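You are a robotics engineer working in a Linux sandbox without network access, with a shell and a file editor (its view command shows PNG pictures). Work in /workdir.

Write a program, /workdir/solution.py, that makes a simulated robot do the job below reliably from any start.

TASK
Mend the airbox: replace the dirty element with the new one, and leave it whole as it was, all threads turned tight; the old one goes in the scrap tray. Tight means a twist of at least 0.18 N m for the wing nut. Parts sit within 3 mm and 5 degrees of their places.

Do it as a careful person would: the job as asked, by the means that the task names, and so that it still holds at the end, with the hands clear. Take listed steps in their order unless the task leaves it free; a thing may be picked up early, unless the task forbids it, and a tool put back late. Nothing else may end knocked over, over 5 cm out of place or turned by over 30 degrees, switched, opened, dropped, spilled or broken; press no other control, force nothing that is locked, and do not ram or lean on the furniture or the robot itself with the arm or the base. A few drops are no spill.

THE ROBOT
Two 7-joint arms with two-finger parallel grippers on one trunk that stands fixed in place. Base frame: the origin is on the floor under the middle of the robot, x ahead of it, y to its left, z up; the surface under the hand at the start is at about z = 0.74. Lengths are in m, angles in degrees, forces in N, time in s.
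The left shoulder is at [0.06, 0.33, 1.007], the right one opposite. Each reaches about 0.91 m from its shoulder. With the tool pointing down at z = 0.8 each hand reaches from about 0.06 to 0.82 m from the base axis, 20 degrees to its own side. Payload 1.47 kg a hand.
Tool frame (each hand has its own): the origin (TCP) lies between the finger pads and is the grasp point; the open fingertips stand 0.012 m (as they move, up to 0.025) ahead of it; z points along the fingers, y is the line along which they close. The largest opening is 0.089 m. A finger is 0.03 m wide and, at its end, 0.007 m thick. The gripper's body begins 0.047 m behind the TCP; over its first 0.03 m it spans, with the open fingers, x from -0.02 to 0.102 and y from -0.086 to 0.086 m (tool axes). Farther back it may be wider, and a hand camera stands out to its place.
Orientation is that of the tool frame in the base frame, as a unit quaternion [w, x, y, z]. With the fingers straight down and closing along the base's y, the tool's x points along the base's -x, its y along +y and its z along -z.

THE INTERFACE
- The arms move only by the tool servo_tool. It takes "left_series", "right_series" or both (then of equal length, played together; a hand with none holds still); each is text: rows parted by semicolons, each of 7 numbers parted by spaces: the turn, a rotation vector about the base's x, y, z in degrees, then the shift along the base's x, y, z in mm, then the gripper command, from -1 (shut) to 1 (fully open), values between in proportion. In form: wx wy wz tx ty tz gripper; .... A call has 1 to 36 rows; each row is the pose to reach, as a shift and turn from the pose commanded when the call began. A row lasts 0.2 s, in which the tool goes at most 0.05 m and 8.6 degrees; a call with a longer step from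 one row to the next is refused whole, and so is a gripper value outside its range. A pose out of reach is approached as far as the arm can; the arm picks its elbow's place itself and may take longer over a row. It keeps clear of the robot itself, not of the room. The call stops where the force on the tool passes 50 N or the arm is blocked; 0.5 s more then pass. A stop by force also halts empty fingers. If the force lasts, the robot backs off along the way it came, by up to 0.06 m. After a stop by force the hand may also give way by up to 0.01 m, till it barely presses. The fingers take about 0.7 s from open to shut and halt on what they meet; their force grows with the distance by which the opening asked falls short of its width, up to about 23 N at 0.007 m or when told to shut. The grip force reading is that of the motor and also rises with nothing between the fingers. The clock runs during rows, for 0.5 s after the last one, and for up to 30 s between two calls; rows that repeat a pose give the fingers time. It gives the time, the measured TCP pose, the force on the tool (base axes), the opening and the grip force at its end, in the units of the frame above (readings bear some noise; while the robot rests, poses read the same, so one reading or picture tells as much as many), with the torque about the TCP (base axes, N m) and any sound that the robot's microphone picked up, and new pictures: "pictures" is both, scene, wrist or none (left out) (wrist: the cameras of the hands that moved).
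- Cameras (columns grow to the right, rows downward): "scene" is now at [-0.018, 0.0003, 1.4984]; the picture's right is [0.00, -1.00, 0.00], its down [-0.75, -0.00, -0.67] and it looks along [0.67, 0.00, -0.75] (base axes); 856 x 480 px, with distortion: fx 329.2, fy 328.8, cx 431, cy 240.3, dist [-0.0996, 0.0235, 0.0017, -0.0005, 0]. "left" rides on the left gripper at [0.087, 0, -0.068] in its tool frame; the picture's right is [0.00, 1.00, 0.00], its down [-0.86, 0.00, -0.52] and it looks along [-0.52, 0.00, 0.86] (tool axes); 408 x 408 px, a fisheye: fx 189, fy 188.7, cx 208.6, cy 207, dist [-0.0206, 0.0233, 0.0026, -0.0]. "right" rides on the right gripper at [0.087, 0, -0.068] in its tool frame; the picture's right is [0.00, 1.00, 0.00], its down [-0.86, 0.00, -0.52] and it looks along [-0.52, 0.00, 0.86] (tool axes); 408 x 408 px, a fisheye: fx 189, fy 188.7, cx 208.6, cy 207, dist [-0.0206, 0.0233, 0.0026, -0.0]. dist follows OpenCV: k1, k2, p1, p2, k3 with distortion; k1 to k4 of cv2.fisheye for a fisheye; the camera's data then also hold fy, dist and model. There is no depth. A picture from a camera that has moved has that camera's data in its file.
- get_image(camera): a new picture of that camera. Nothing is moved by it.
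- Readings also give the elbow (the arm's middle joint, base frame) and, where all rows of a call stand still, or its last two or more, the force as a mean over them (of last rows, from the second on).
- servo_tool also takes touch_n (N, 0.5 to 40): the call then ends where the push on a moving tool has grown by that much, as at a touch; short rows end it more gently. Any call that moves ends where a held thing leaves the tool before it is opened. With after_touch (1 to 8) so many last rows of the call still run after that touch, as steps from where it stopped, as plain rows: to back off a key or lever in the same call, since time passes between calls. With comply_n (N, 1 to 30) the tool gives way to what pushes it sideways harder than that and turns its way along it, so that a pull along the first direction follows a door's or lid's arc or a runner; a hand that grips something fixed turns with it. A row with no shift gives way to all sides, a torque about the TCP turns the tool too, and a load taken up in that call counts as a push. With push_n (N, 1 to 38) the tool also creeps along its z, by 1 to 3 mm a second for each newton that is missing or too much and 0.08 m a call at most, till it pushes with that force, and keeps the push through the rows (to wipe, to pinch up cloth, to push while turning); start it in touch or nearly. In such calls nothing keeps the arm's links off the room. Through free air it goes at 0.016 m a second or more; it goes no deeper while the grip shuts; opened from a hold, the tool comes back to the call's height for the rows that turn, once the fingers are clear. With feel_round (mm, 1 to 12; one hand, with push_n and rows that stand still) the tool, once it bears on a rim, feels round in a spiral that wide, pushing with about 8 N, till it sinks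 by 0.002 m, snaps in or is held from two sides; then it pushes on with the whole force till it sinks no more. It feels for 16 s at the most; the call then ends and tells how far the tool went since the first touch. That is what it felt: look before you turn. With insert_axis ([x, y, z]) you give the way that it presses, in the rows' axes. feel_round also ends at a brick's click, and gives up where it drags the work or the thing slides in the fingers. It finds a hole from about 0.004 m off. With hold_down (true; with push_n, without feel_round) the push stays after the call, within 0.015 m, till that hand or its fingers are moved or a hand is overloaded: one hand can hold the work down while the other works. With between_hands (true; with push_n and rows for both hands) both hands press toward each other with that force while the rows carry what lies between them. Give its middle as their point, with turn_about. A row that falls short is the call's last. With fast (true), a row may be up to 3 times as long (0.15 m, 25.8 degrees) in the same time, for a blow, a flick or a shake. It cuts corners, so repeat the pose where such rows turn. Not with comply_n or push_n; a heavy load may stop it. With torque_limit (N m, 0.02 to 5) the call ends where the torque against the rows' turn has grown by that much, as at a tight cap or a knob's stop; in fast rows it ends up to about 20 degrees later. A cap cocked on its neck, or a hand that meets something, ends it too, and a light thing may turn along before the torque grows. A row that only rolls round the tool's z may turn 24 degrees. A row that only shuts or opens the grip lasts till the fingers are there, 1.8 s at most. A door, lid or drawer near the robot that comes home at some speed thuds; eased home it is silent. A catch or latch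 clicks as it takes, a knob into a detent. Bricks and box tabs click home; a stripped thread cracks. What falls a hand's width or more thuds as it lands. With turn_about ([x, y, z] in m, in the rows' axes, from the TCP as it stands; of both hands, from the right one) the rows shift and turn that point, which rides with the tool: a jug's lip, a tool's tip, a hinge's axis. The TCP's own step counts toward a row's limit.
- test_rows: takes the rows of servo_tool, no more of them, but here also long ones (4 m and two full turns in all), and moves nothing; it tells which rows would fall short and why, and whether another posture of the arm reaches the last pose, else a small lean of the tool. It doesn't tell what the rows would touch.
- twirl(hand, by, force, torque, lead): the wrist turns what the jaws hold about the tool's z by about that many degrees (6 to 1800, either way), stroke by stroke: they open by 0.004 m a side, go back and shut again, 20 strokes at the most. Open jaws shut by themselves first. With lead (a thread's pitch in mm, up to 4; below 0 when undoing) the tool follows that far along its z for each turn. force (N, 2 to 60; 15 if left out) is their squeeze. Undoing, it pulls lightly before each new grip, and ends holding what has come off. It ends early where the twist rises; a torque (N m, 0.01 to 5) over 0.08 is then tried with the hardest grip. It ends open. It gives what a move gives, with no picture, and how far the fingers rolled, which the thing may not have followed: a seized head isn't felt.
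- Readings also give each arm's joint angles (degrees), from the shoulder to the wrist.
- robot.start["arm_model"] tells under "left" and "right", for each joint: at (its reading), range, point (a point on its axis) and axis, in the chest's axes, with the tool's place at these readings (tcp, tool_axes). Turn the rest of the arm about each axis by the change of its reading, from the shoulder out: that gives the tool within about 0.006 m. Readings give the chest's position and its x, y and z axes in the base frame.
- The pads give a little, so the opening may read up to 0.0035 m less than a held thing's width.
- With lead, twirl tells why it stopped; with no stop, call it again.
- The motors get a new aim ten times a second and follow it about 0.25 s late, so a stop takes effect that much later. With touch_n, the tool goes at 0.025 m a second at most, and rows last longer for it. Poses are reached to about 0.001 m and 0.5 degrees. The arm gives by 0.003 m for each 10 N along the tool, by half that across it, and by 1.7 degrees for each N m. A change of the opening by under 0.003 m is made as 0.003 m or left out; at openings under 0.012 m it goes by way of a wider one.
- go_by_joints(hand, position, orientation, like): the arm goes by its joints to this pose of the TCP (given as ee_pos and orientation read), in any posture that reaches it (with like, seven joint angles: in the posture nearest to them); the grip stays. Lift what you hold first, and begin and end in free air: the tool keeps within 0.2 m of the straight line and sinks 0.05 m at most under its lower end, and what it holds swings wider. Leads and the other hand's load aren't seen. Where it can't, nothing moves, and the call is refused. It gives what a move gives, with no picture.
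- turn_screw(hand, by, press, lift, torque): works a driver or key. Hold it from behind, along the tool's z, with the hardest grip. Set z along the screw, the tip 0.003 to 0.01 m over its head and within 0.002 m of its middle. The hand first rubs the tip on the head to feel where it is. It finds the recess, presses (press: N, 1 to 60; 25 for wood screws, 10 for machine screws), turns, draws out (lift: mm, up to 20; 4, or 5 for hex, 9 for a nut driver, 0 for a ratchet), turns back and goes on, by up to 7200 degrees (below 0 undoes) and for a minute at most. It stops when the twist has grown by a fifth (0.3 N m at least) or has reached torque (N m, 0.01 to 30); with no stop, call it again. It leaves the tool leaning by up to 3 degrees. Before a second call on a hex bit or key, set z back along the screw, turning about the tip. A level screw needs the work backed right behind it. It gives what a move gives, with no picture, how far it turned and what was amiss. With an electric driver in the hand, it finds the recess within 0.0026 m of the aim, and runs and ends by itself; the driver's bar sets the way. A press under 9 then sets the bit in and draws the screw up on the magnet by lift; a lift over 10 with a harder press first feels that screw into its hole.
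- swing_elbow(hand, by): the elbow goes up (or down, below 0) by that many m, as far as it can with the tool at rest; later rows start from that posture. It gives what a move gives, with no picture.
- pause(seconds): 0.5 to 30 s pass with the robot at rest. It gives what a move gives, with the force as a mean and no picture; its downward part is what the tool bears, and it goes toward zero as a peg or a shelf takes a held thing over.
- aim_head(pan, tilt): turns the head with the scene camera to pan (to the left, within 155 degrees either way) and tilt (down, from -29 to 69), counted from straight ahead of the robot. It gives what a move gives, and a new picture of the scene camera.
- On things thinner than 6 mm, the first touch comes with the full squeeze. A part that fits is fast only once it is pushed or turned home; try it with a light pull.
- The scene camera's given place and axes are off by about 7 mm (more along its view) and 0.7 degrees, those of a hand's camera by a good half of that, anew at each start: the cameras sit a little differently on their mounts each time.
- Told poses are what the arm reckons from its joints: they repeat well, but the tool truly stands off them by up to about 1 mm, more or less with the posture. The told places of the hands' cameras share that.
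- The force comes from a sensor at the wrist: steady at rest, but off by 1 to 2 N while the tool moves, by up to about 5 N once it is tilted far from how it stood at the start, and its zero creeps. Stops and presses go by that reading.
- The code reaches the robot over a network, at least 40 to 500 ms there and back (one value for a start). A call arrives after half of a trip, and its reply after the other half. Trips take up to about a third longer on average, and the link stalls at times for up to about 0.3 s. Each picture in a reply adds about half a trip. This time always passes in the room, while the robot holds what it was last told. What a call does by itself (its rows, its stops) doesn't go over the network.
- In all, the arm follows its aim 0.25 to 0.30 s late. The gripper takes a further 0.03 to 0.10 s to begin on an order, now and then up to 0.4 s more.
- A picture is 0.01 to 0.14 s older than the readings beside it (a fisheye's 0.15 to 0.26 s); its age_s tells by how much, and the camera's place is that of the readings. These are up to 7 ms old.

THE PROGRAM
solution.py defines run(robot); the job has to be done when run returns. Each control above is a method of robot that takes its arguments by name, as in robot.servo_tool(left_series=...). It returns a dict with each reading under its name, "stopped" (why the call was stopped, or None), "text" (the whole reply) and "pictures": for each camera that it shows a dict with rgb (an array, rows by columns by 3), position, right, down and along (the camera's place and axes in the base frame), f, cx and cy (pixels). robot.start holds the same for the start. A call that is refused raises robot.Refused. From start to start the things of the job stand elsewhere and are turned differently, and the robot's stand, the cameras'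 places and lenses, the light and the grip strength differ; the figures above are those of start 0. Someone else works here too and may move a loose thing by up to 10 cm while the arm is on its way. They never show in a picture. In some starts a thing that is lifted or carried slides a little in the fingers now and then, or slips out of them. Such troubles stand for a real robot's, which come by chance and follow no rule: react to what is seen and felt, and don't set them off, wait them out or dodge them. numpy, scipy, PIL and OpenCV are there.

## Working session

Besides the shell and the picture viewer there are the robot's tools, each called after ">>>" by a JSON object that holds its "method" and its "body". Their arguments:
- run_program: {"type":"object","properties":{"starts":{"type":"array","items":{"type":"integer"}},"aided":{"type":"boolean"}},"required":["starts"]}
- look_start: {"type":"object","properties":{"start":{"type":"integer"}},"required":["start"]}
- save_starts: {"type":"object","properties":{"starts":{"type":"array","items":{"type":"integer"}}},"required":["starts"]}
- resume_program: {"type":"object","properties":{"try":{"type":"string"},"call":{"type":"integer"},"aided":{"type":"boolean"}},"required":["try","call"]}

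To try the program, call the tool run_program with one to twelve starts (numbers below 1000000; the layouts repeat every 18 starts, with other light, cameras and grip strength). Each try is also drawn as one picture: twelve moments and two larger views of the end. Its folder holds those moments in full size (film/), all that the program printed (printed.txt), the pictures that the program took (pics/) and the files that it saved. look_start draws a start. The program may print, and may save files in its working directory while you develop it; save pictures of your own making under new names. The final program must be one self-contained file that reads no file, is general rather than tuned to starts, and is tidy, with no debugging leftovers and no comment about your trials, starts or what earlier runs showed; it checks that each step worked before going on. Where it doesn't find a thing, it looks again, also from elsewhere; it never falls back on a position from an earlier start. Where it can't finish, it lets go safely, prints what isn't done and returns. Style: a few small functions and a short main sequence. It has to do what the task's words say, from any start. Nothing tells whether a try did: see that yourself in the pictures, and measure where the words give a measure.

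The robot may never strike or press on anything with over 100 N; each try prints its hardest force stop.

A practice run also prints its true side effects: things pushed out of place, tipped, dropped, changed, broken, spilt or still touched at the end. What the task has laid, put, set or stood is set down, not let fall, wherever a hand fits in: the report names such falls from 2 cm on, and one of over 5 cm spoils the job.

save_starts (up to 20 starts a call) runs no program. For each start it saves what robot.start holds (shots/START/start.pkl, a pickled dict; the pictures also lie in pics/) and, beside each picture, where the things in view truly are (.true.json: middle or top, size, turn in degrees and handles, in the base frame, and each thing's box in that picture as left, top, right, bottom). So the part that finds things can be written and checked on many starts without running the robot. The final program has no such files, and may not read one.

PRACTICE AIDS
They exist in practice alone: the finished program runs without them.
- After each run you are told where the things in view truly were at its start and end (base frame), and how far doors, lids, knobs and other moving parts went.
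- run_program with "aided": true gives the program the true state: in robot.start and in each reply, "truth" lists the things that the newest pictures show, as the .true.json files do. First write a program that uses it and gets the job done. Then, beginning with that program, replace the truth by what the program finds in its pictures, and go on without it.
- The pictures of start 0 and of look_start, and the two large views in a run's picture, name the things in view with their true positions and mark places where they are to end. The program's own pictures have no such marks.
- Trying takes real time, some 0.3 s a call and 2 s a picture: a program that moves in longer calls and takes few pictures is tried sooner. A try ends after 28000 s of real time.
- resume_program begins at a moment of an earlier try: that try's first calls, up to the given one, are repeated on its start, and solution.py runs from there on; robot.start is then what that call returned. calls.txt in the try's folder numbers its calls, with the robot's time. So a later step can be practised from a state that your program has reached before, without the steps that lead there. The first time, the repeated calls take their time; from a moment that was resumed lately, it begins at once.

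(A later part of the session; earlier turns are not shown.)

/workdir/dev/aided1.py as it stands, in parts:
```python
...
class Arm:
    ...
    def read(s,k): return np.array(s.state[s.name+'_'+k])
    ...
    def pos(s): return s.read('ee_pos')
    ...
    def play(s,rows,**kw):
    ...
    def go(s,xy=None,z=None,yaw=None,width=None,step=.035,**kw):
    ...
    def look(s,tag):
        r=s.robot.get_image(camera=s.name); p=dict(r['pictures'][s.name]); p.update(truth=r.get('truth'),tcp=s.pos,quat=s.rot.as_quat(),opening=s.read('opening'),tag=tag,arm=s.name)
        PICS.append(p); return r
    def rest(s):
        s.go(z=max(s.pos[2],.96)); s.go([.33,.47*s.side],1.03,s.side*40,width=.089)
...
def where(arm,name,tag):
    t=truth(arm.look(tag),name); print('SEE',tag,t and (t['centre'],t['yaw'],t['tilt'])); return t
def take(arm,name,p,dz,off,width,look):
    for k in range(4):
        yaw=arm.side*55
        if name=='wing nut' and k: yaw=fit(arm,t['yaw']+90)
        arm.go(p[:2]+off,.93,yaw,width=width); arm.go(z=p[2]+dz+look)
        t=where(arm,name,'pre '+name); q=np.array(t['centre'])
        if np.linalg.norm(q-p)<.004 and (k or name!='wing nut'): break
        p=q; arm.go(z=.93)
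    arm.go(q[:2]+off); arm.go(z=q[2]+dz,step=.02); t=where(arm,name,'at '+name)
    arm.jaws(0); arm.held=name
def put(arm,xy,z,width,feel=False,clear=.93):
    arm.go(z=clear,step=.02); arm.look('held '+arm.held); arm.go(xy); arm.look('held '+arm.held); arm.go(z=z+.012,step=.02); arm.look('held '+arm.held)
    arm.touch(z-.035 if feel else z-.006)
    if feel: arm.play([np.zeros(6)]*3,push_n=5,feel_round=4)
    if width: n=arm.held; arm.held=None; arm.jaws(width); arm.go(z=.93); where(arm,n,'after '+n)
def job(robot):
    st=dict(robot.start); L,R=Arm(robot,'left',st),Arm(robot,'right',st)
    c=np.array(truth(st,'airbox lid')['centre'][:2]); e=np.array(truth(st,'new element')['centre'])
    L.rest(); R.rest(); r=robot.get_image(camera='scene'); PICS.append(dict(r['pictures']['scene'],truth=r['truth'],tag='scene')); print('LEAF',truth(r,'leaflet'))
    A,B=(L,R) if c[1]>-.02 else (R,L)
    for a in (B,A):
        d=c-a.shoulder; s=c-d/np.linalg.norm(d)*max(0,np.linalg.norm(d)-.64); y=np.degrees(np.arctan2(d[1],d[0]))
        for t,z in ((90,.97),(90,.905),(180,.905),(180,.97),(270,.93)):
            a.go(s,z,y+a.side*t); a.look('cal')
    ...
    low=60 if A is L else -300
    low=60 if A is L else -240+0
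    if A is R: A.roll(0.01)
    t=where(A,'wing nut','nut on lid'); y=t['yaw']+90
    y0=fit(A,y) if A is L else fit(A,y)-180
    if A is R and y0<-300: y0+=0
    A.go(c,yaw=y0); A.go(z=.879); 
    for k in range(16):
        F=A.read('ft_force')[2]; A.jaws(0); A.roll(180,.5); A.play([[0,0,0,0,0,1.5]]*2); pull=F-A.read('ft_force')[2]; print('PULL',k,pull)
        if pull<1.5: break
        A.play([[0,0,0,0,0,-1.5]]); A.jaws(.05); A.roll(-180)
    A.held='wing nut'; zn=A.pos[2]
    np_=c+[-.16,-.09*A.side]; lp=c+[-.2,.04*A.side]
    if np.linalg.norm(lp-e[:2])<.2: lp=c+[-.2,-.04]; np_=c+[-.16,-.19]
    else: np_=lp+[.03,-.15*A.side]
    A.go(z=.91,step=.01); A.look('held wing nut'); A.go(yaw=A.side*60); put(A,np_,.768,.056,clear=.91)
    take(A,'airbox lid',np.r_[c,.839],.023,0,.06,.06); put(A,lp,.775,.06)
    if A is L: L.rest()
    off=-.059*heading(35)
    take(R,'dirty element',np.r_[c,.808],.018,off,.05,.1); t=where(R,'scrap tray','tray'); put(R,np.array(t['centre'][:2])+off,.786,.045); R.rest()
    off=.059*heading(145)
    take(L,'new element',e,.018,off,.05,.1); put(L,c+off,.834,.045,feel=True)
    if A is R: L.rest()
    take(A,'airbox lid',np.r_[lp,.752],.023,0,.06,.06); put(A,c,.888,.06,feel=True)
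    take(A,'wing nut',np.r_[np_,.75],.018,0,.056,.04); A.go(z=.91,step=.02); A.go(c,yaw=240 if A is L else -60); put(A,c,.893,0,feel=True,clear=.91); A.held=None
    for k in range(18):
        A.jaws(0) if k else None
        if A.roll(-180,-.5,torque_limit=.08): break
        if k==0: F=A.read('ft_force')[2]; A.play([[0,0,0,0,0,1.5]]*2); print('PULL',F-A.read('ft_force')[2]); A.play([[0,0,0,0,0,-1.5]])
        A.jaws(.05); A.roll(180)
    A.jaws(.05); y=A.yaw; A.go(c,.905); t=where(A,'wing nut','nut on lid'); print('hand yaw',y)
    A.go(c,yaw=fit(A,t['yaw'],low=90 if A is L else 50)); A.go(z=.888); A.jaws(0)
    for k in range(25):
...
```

>>> {"method": "run_program", "body": {"starts": [0,1], "aided": true}}

```text
start 0: the program ran to its end; ended at 76 s after 47 calls; force stops 1, the hardest at 50 N; side effects: none; picture: runs/010_start0/film.png
truly, at the start (base frame, m): new element middle [0.581, 0.298, 0.764], turned -45.0 degrees; airbox lid middle [0.675, 0.05, 0.839], turned -90.0 degrees; wing nut middle [0.675, 0.05, 0.861], turned -90.0 degrees; dirty element middle [0.675, 0.05, 0.808], turned -90.0 degrees; scrap tray top [0.695, -0.21, 0.744], turned -90.0 degrees; scrap tray middle [0.695, -0.21, 0.755], turned -90.0 degrees
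truly, at the end (base frame, m): new element middle [0.581, 0.298, 0.764], turned -45.0 degrees; airbox lid middle [0.675, 0.05, 0.839], turned -90.0 degrees; wing nut middle [0.675, 0.05, 0.862], turned 150.0 degrees; dirty element middle [0.675, 0.05, 0.808], turned -90.0 degrees; scrap tray top [0.695, -0.21, 0.744], turned -90.0 degrees; leaflet middle [0.912, 0.148, 0.873], turned -89.0 degrees; scrap tray middle [0.695, -0.21, 0.755], turned -90.0 degrees
419 0.0652 0.9048] yaw 66 op 0.0889 F [ 0.4 -0.3  0.4] Tz 0.0 elb 1.173 J7 -69.5   
39 l [0.6434 0.0649 0.9052] yaw 156 op 0.0889 F [-0.1 -0.3  0. ] Tz 0.01 elb 1.175 J7 19.5   
40 l [0.6414 0.064  0.9713] yaw 155 op 0.0889 F [ 0.1 -0.2  0.5] Tz 0.01 elb 1.1871 J7 17.8   
44 l [0.6432 0.0651 0.9294] yaw 245 op 0.0889 F [ 0.1 -0.2  0. ] Tz 0.01 elb 1.1799 J7 108.8   
48 l [0.6748 0.0504 0.9043] yaw 150 op 0.0598 F [-0.1 -0.4  0.3] Tz 0.01 elb 1.1229 J7 14.9   
49 l [0.6749 0.0511 0.8697] yaw 150 op 0.0598 F [-0.2  0.   0.4] Tz 0.0 elb 1.1152 J7 16.7   
51 l [0.6753 0.051  0.8548] yaw 150 op 0.0598 F [0.1 0.  1.2] Tz 0.0 elb 1.109 J7 17.1  stopped in row 7 (left hand): the force on the tool changed by as much as was asked; the c 
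53 l [0.6746 0.0507 0.905 ] yaw 150 op 0.0598 F [0.2 0.1 0.2] Tz 0.0 elb 1.124 J7 15.4   
55 l [0.6752 0.0497 0.9048] yaw 90 op 0.05 F [-0.1 -0.1 -0.3] Tz 0.01 elb 1.109 J7 -43.9   
56 l [0.6753 0.0496 0.8884] yaw 90 op 0.05 F [ 0.  -0.3  0.3] Tz 0.01 elb 1.1039 J7 -43.1   
58 l [0.675  0.0496 0.8882] yaw 90 op 0.0038 F [-1.4 -0.8  0. ] Tz 0.1 elb 1.1039 J7 -42.9   
60 l [0.6757 0.0504 0.888 ] yaw 150 op 0.0038 F [ 4.1 -1.8  0.4] Tz -0.01 elb 1.1119 J7 16.5   
61 l [0.6755 0.0502 0.8876] yaw 150 op 0.05 F [ 0.1 -0.1  0.4] Tz 0.02 elb 1.1119 J7 16.2   
SEE nut on lid ([0.675, 0.05, 0.862], -30.0, 0)
65 l [0.675  0.0497 0.888 ] yaw 60 op 0.05 F [ 0.1 -0.1  0.5] Tz 0.01 elb 1.0989 J7 -72.0   
66 l [0.6748 0.0493 0.8793] yaw 60 op 0.05 F [ 0.2 -0.4  0.3] Tz 0.01 elb 1.096 J7 -71.6   
68 l [0.6742 0.0497 0.8796] yaw 60 op 0.0381 F [-1.4  0.6  0.2] Tz 0.0 elb 1.096 J7 -71.6   
70 l [0.6755 0.052  0.8798] yaw 240 op 0.0381 F [1.5 2.4 0.9] Tz -0.02 elb 1.1251 J7 104.7   
71 l [0.6755 0.052  0.8798] yaw 240 op 0.0381 F [ 2.2  1.8 -1.1] Tz -0.01 elb 1.1251 J7 104.8   
PULL 0 1.4000000000000001
73 l [0.6738 0.0502 0.8946] yaw 240 op 0.0 F [ 0.  -0.7  1.8] Tz -0.01 elb 1.116 J7 106.0  HELD wing nut rel [ 0.  1. 33.] tilt 0 yaw 270 stopped in row 5 (left hand): the force on the tool passed its limit at 50 N (the readings 
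LOST wing nut
{'name': 'wing nut', 'centre': [0.675, 0.05, 0.862], 'size': [0.038, 0.022, 0.021], 'yaw': 150.0, 'tilt': 0, 'foot_top_z': [0.852, 0.873]}
{'name': 'wing nut', 'centre': [0.675, 0.05, 0.862], 'size': [0.038, 0.022, 0.021], 'yaw': 150.0, 'tilt': 0, 'foot_top_z': [0.852, 0.873]}
{'name': 'wing nut', 'centre': [0.675, 0.05, 0.862], 'size': [0.038, 0.022, 0.021], 'yaw': 150.0, 'tilt': 0, 'foot_top_z': [0.852, 0.873]}

start 1: the program ran to its end; ended at 272 s after 171 calls; force stops 1, the hardest at 50 N; side effects: none; picture: runs/010_start1/film.png
truly, at the start (base frame, m): new element middle [0.628, 0.079, 0.764], turned -70.0 degrees; airbox lid middle [0.625, -0.1, 0.839], turned -90.0 degrees; wing nut middle [0.625, -0.1, 0.861], turned -90.0 degrees; dirty element middle [0.625, -0.1, 0.808], turned -90.0 degrees; scrap tray top [0.645, -0.36, 0.744], turned -90.0 degrees
truly, at the end (base frame, m): new element middle [0.627, 0.078, 0.764], turned -69.0 degrees; airbox lid middle [0.425, -0.141, 0.752], turned -90.0 degrees; wing nut middle [0.455, 0.01, 0.75], turned 29.0 degrees; dirty element middle [0.645, -0.36, 0.768], turned -91.0 degrees; scrap tray top [0.645, -0.36, 0.744], turned -90.0 degrees; leaflet middle [0.908, -0.137, 0.873], turned -87.0 degrees; scrap tray middle [0.645, -0.36, 0.755], turned -90.0 degrees
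op 0.0211 F [ 0.4  0.  -0.1] Tz -0.03 elb 1.2159 J7 -80.0   
SEE tray ([0.645, -0.36, 0.755], -90.0, 0)
239 r [ 0.5772 -0.134   0.9293] yaw -55 op 0.0211 F [-0.1  0.2 -1.2] Tz -0.01 elb 1.2441 J7 -84.8  HELD dirty element rel [-0. 58. 21.] tilt 0 yaw 324  
242 r [ 0.5968 -0.3946  0.9297] yaw -55 op 0.0211 F [ 0.   0.1 -1.1] Tz 0.0 elb 1.254 J7 -113.7  HELD dirty element rel [-0. 59. 21.] tilt 0 yaw 324  
245 r [ 0.5963 -0.3936  0.7986] yaw -55 op 0.0211 F [-0.3  0.3 -1.2] Tz -0.01 elb 1.2139 J7 -106.1  HELD dirty element rel [ 0. 58. 21.] tilt 0 yaw 324  
247 r [ 0.5968 -0.3935  0.7888] yaw -55 op 0.0211 F [ 0.1  0.  -0.3] Tz 0.0 elb 1.2089 J7 -105.3  HELD dirty element rel [-0. 59. 21.] tilt 0 yaw 324 stopped in row 6 (right hand): the force on the tool changed by as much as was asked; the  
249 r [ 0.5968 -0.3935  0.7887] yaw -55 op 0.0444 F [-0.2  0.3  0.1] Tz 0.0 elb 1.2089 J7 -105.3   
251 r [ 0.5967 -0.3939  0.9304] yaw -55 op 0.0444 F [ 0.2  0.2 -0.1] Tz -0.01 elb 1.2531 J7 -113.4   
SEE after dirty element ([0.645, -0.36, 0.768], -91.0, 0)
252 r [ 0.5966 -0.3933  0.9599] yaw -55 op 0.0444 F [ 0.1  0.3 -0.1] Tz -0.01 elb 1.259 J7 -114.1   
255 r [ 0.3296 -0.4705  1.029 ] yaw -40 op 0.0888 F [ 0.   0.2 -0.2] Tz 0.0 elb 1.276 J7 -175.6   
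259 l [0.5799 0.1121 0.9292] yaw 55 op 0.05 F [ 0.2  0.  -0.2] Tz 0.01 elb 1.246 J7 -119.3   
260 l [0.5804 0.113  0.8824] yaw 55 op 0.05 F [0.5 0.1 0.3] Tz 0.01 elb 1.234 J7 -121.7   
SEE pre new element ([0.628, 0.079, 0.764], -70.0, 0)
262 l [0.579  0.113  0.8826] yaw 55 op 0.05 F [0.4 0.  0.3] Tz 0.02 elb 1.2351 J7 -121.6   
264 l [0.5795 0.1129 0.7818] yaw 55 op 0.05 F [ 0.4 -0.1  0.3] Tz 0.0 elb 1.2 J7 -126.3   
SEE at new element ([0.628, 0.079, 0.764], -70.0, 0)
266 l [0.5795 0.1127 0.782 ] yaw 55 op 0.0211 F [0.6 0.1 0.1] Tz 0.01 elb 1.2 J7 -126.3   
268 l [0.5793 0.1121 0.8666] yaw 55 op 0.0 F [0.1 0.2 0. ] Tz 0.0 elb 1.2311 J7 -121.9  HELD new element rel [  1. -58. 103.] tilt 0 yaw 236 stopped in row 5 (left hand): the held thing left the tool; the commanded pose is now the  
LOST new element
{'name': 'new element', 'centre': [0.627, 0.078, 0.764], 'size': [0.14, 0.14, 0.048], 'yaw': -69.0, 'tilt': 0, 'foot_top_z': [0.74, 0.788]}
{'name': 'new element', 'centre': [0.627, 0.078, 0.764], 'size': [0.14, 0.14, 0.048], 'yaw': -69.0, 'tilt': 0, 'foot_top_z': [0.74, 0.788]}
{'name': 'new element', 'centre': [0.627, 0.078, 0.764], 'size': [0.14, 0.14, 0.048], 'yaw': -69.0, 'tilt': 0, 'foot_top_z': [0.74, 0.788]}
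```

```bash
cd /workdir; grep -n -E "PULL|limit|HELD|SEE|LEAF" runs/010_start1/printed.txt | cut -c1-230 | head -48; sed -n 14,34p runs/010_start1/printed.txt | cut -c1-120
```

```text
5:LEAF None
28:SEE nut on lid ([0.625, -0.1, 0.862], -30.0, 0)
34:PULL 0 2.3000000000000003
41:PULL 1 2.2
48:PULL 2 4.1
55:PULL 3 2.6
62:PULL 4 4.4
69:PULL 5 2.0
76:PULL 6 2.1
83:PULL 7 2.5
90:PULL 8 4.5
97:PULL 9 2.0999999999999996
104:PULL 10 2.4
111:PULL 11 0.10000000000000003
112:189 r [ 0.6249 -0.1005  0.9099] yaw -120 op 0.0379 F [-0.1  0.3 -0.5] Tz 0.0 elb 1.1802 J7 -63.1  HELD wing nut rel [-0.  0. 18.] tilt 1 yaw 89  
113:192 r [ 0.6248 -0.1     0.9102] yaw -60 op 0.0379 F [-0.2  0.1 -0.2] Tz 0.0 elb 1.1991 J7 -119.0  HELD wing nut rel [-0.  0. 17.] tilt 0 yaw 89  
114:193 r [ 0.6251 -0.0995  0.9092] yaw -60 op 0.0379 F [ 0.   0.2 -0.2] Tz 0.0 elb 1.198 J7 -118.7  HELD wing nut rel [-0. -0. 18.] tilt 0 yaw 89  
115:196 r [0.4552 0.0095 0.9093] yaw -60 op 0.0379 F [-0.1  0.  -0.5] Tz 0.0 elb 1.2522 J7 -101.2  HELD wing nut rel [-0. -0. 20.] tilt 1 yaw 89  
116:198 r [0.4549 0.0093 0.7802] yaw -60 op 0.0379 F [-0.1  0.1 -0.2] Tz 0.0 elb 1.208 J7 -108.9  HELD wing nut rel [-0. -0. 20.] tilt 0 yaw 89  
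117:201 r [0.4554 0.0099 0.7706] yaw -60 op 0.0379 F [0.  0.4 0.2] Tz 0.0 elb 1.204 J7 -109.3  HELD wing nut rel [-0.  1. 20.] tilt 0 yaw 89 stopped in row 6 (right hand): the force on the tool changed by as much as was asked; the
120:SEE after wing nut ([0.455, 0.01, 0.75], 29.0, 0)
123:SEE pre airbox lid ([0.625, -0.1, 0.839], -90.0, 0)
126:SEE at airbox lid ([0.625, -0.1, 0.839], -90.0, 0)
128:216 r [ 0.6249 -0.0992  0.9296] yaw -55 op 0.0379 F [-0.3  0.  -2.5] Tz 0.0 elb 1.2029 J7 -123.6  HELD airbox lid rel [-1. -0. 23.] tilt 0 yaw 325  
129:218 r [ 0.4248 -0.1406  0.9299] yaw -55 op 0.0379 F [ 0.2  0.3 -2.4] Tz 0.0 elb 1.284 J7 -117.7  HELD airbox lid rel [-1. -0. 23.] tilt 0 yaw 325  
130:221 r [ 0.4248 -0.1406  0.7868] yaw -55 op 0.0379 F [ 0.1 -0.3 -2.4] Tz 0.0 elb 1.2752 J7 -120.6  HELD airbox lid rel [-0. -0. 23.] tilt 0 yaw 325  
131:224 r [ 0.425  -0.1405  0.7748] yaw -55 op 0.0379 F [ 0.   0.1 -2.2] Tz 0.0 elb 1.2691 J7 -122.6  HELD airbox lid rel [-0. -0. 23.] tilt 0 yaw 325 stopped in row 6 (right hand): the force on the tool changed by as much as was 
134:SEE after airbox lid ([0.425, -0.141, 0.752], -90.0, 0)
137:SEE pre dirty element ([0.625, -0.1, 0.808], -90.0, 0)
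139:235 r [ 0.5773 -0.1337  0.8286] yaw -55 op 0.0496 F [ 0.   0.  -0.1] Tz 0.0 elb 1.2161 J7 -80.0  stopped in row 7 (right hand): the force on the tool passed its limit at 50 N (the reading 
140:SEE at dirty element ([0.625, -0.1, 0.808], -90.0, 0)
142:SEE tray ([0.645, -0.36, 0.755], -90.0, 0)
143:239 r [ 0.5772 -0.134   0.9293] yaw -55 op 0.0211 F [-0.1  0.2 -1.2] Tz -0.01 elb 1.2441 J7 -84.8  HELD dirty element rel [-0. 58. 21.] tilt 0 yaw 324  
144:242 r [ 0.5968 -0.3946  0.9297] yaw -55 op 0.0211 F [ 0.   0.1 -1.1] Tz 0.0 elb 1.254 J7 -113.7  HELD dirty element rel [-0. 59. 21.] tilt 0 yaw 324  
145:245 r [ 0.5963 -0.3936  0.7986] yaw -55 op 0.0211 F [-0.3  0.3 -1.2] Tz -0.01 elb 1.2139 J7 -106.1  HELD dirty element rel [ 0. 58. 21.] tilt 0 yaw 324  
146:247 r [ 0.5968 -0.3935  0.7888] yaw -55 op 0.0211 F [ 0.1  0.  -0.3] Tz 0.0 elb 1.2089 J7 -105.3  HELD dirty element rel [-0. 59. 21.] tilt 0 yaw 324 stopped in row 6 (right hand): the force on the tool changed by as much as w
149:SEE after dirty element ([0.645, -0.36, 0.768], -91.0, 0)
154:SEE pre new element ([0.628, 0.079, 0.764], -70.0, 0)
157:SEE at new element ([0.628, 0.079, 0.764], -70.0, 0)
159:268 l [0.5793 0.1121 0.8666] yaw 55 op 0.0 F [0.1 0.2 0. ] Tz 0.0 elb 1.2311 J7 -121.9  HELD new element rel [  1. -58. 103.] tilt 0 yaw 236 stopped in row 5 (left hand): the held thing left the tool; the commanded pose is now
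39 r [ 0.625  -0.1002  0.9055] yaw -67 op 0.0888 F [-0.1 -0.1  0. ] Tz -0.01 elb 1.2018 J7 -110.6   
43 r [ 0.6247 -0.0998  0.9051] yaw -158 op 0.0888 F [-0.4  0.2  0. ] Tz 0.0 elb 1.1748 J7 -26.1   
45 r [ 0.6247 -0.1008  0.9706] yaw -158 op 0.0888 F [-0.2  0.2 -0.3] Tz -0.01 elb 1.1931 J7 -23.3   
49 r [ 0.6252 -0.0993  0.9296] yaw -248 op 0.0888 F [0.1 0.3 0.2] Tz 0.0 elb 1.152 J7 60.7   
53 r [ 0.6249 -0.1004  0.9051] yaw -150 op 0.0601 F [-0.3  0.2  0.1] Tz -0.01 elb 1.1769 J7 -33.3   
54 r [ 0.625  -0.0998  0.8694] yaw -150 op 0.0601 F [0.  0.4 0. ] Tz 0.0 elb 1.1691 J7 -34.3   
57 r [ 0.6249 -0.1     0.856 ] yaw -150 op 0.0601 F [-0.1 -0.3  0.7] Tz 0.01 elb 1.1611 J7 -35.2  stopped in row 7 (righ
58 r [ 0.6251 -0.1004  0.9054] yaw -150 op 0.0601 F [-0.1  0.1 -0.2] Tz 0.0 elb 1.1791 J7 -33.1   
62 r [ 0.6252 -0.1     0.9049] yaw -270 op 0.05 F [-0.3  0.2 -0.2] Tz 0.0 elb 1.1391 J7 81.3   
63 r [ 0.6245 -0.0996  0.8883] yaw -270 op 0.05 F [-0.3  0.4  0. ] Tz 0.0 elb 1.1339 J7 80.7   
65 r [ 0.6249 -0.0997  0.8886] yaw -270 op 0.0041 F [-2.8  0.2  0.9] Tz 0.02 elb 1.1341 J7 80.8   
68 r [ 0.6248 -0.0998  0.8888] yaw -210 op 0.0041 F [-0.5  0.1  2.4] Tz -0.01 elb 1.1509 J7 22.4   
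69 r [ 0.6248 -0.0997  0.888 ] yaw -210 op 0.0496 F [-0.2  0.3 -0.1] Tz 0.0 elb 1.1511 J7 22.9   
70 r [ 0.6249 -0.0997  0.8881] yaw -210 op 0.0496 F [-0.2  0.3  0. ] Tz 0.0 elb 1.1511 J7 22.9   
SEE nut on lid ([0.625, -0.1, 0.862], -30.0, 0)
74 r [ 0.6255 -0.0998  0.8878] yaw -300 op 0.0496 F [-0.1  0.1  0.1] Tz 0.0 elb 1.1231 J7 109.7   
75 r [ 0.625  -0.1001  0.8795] yaw -300 op 0.0496 F [0.  0.1 0.2] Tz 0.0 elb 1.1201 J7 109.3   
76 r [ 0.6247 -0.0998  0.8796] yaw -300 op 0.0377 F [-1.4  0.9  0.5] Tz 0.01 elb 1.1201 J7 109.3   
79 r [ 0.6249 -0.0998  0.8805] yaw -120 op 0.0377 F [0.1 0.7 0.4] Tz -0.03 elb 1.1769 J7 -63.2   
80 r [ 0.6249 -0.0998  0.8805] yaw -120 op 0.0377 F [ 0.8  0.5 -2.1] Tz 0.02 elb 1.1769 J7 -63.3   
PULL 0 2.3000000000000003
```

```bash
cd /workdir; python3 - <<'E'
s=open('dev/aided1.py').read()
s=s.replace("A.play([[0,0,0,0,0,1.5]]*2)","A.play([[0,0,0,0,0,3]]*2)").replace("A.play([[0,0,0,0,0,-1.5]])","A.play([[0,0,0,0,0,-3]])").replace("pull<1.5","pull<2.5")
s=s.replace("def job(robot):",'''def both(arm,name,p,dz,off,width,look,then,held=False):
    for k in range(4):
        try:
            if not held: take(arm,name,p,dz,off,width,look)
            return then()
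        except Lost:
            held=False; arm.held=None; arm.state.update(arm.robot.pause(seconds=1.5)); arm.go(z=max(arm.pos[2],.95),width=width); t=where(arm,name,'LOST '+name)
            if not t or t['tilt']>20: raise
            p=np.array(t['centre'])
def job(robot):''')
s=s.replace("A.go(z=.91,step=.01); A.look('held wing nut'); A.go(yaw=A.side*60); put(A,np_,.768,.056,clear=.91)",
"both(A,'wing nut',None,.018,0,.056,.04,lambda:(A.go(z=.91,step=.01), A.look('held wing nut'), A.go(yaw=A.side*60), put(A,np_,.768,.056,clear=.91)),held=True)")
s=s.replace("take(A,'airbox lid',np.r_[c,.839],.023,0,.06,.06); put(A,lp,.775,.06)","both(A,'airbox lid',np.r_[c,.839],.023,0,.06,.06,lambda:put(A,lp,.775,.06))")
s=s.replace("take(R,'dirty element',np.r_[c,.808],.018,off,.05,.1); t=where(R,'scrap tray','tray'); put(R,np.array(t['centre'][:2])+off,.786,.045); R.rest()",
"both(R,'dirty element',np.r_[c,.808],.027,off,.042,.09,lambda:(R.go(z=.93,step=.02),put(R,np.array(where(R,'scrap tray','tray')['centre'][:2])+off,.795,.042))); R.rest()")
s=s.replace("take(L,'new element',e,.018,off,.05,.1); put(L,c+off,.834,.045,feel=True)","both(L,'new element',e,.027,off,.046,.09,lambda:put(L,c+off,.843,.04,feel=True))")
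s=s.replace("take(A,'airbox lid',np.r_[lp,.752],.023,0,.06,.06); put(A,c,.888,.06,feel=True)","both(A,'airbox lid',np.r_[lp,.752],.023,0,.06,.06,lambda:put(A,c,.888,.06,feel=True))")
s=s.replace("take(A,'wing nut',np.r_[np_,.75],.018,0,.056,.04); A.go(z=.91,step=.02); A.go(c,yaw=240 if A is L else -60); put(A,c,.893,0,feel=True,clear=.91); A.held=None",
"both(A,'wing nut',np.r_[np_,.75],.018,0,.056,.04,lambda:(A.go(z=.91,step=.02), A.go(c,yaw=240 if A is L else -60), put(A,c,.893,0,feel=True,clear=.91))); A.held=None")
s=s.replace("arm.go(z=q[2]+dz,step=.02);","arm.go(z=q[2]+dz,step=.01,touch_n=6);")
open('dev/aided1.py','w').write(s)
E
cp dev/aided1.py solution.py
```

```text
(no output)
```

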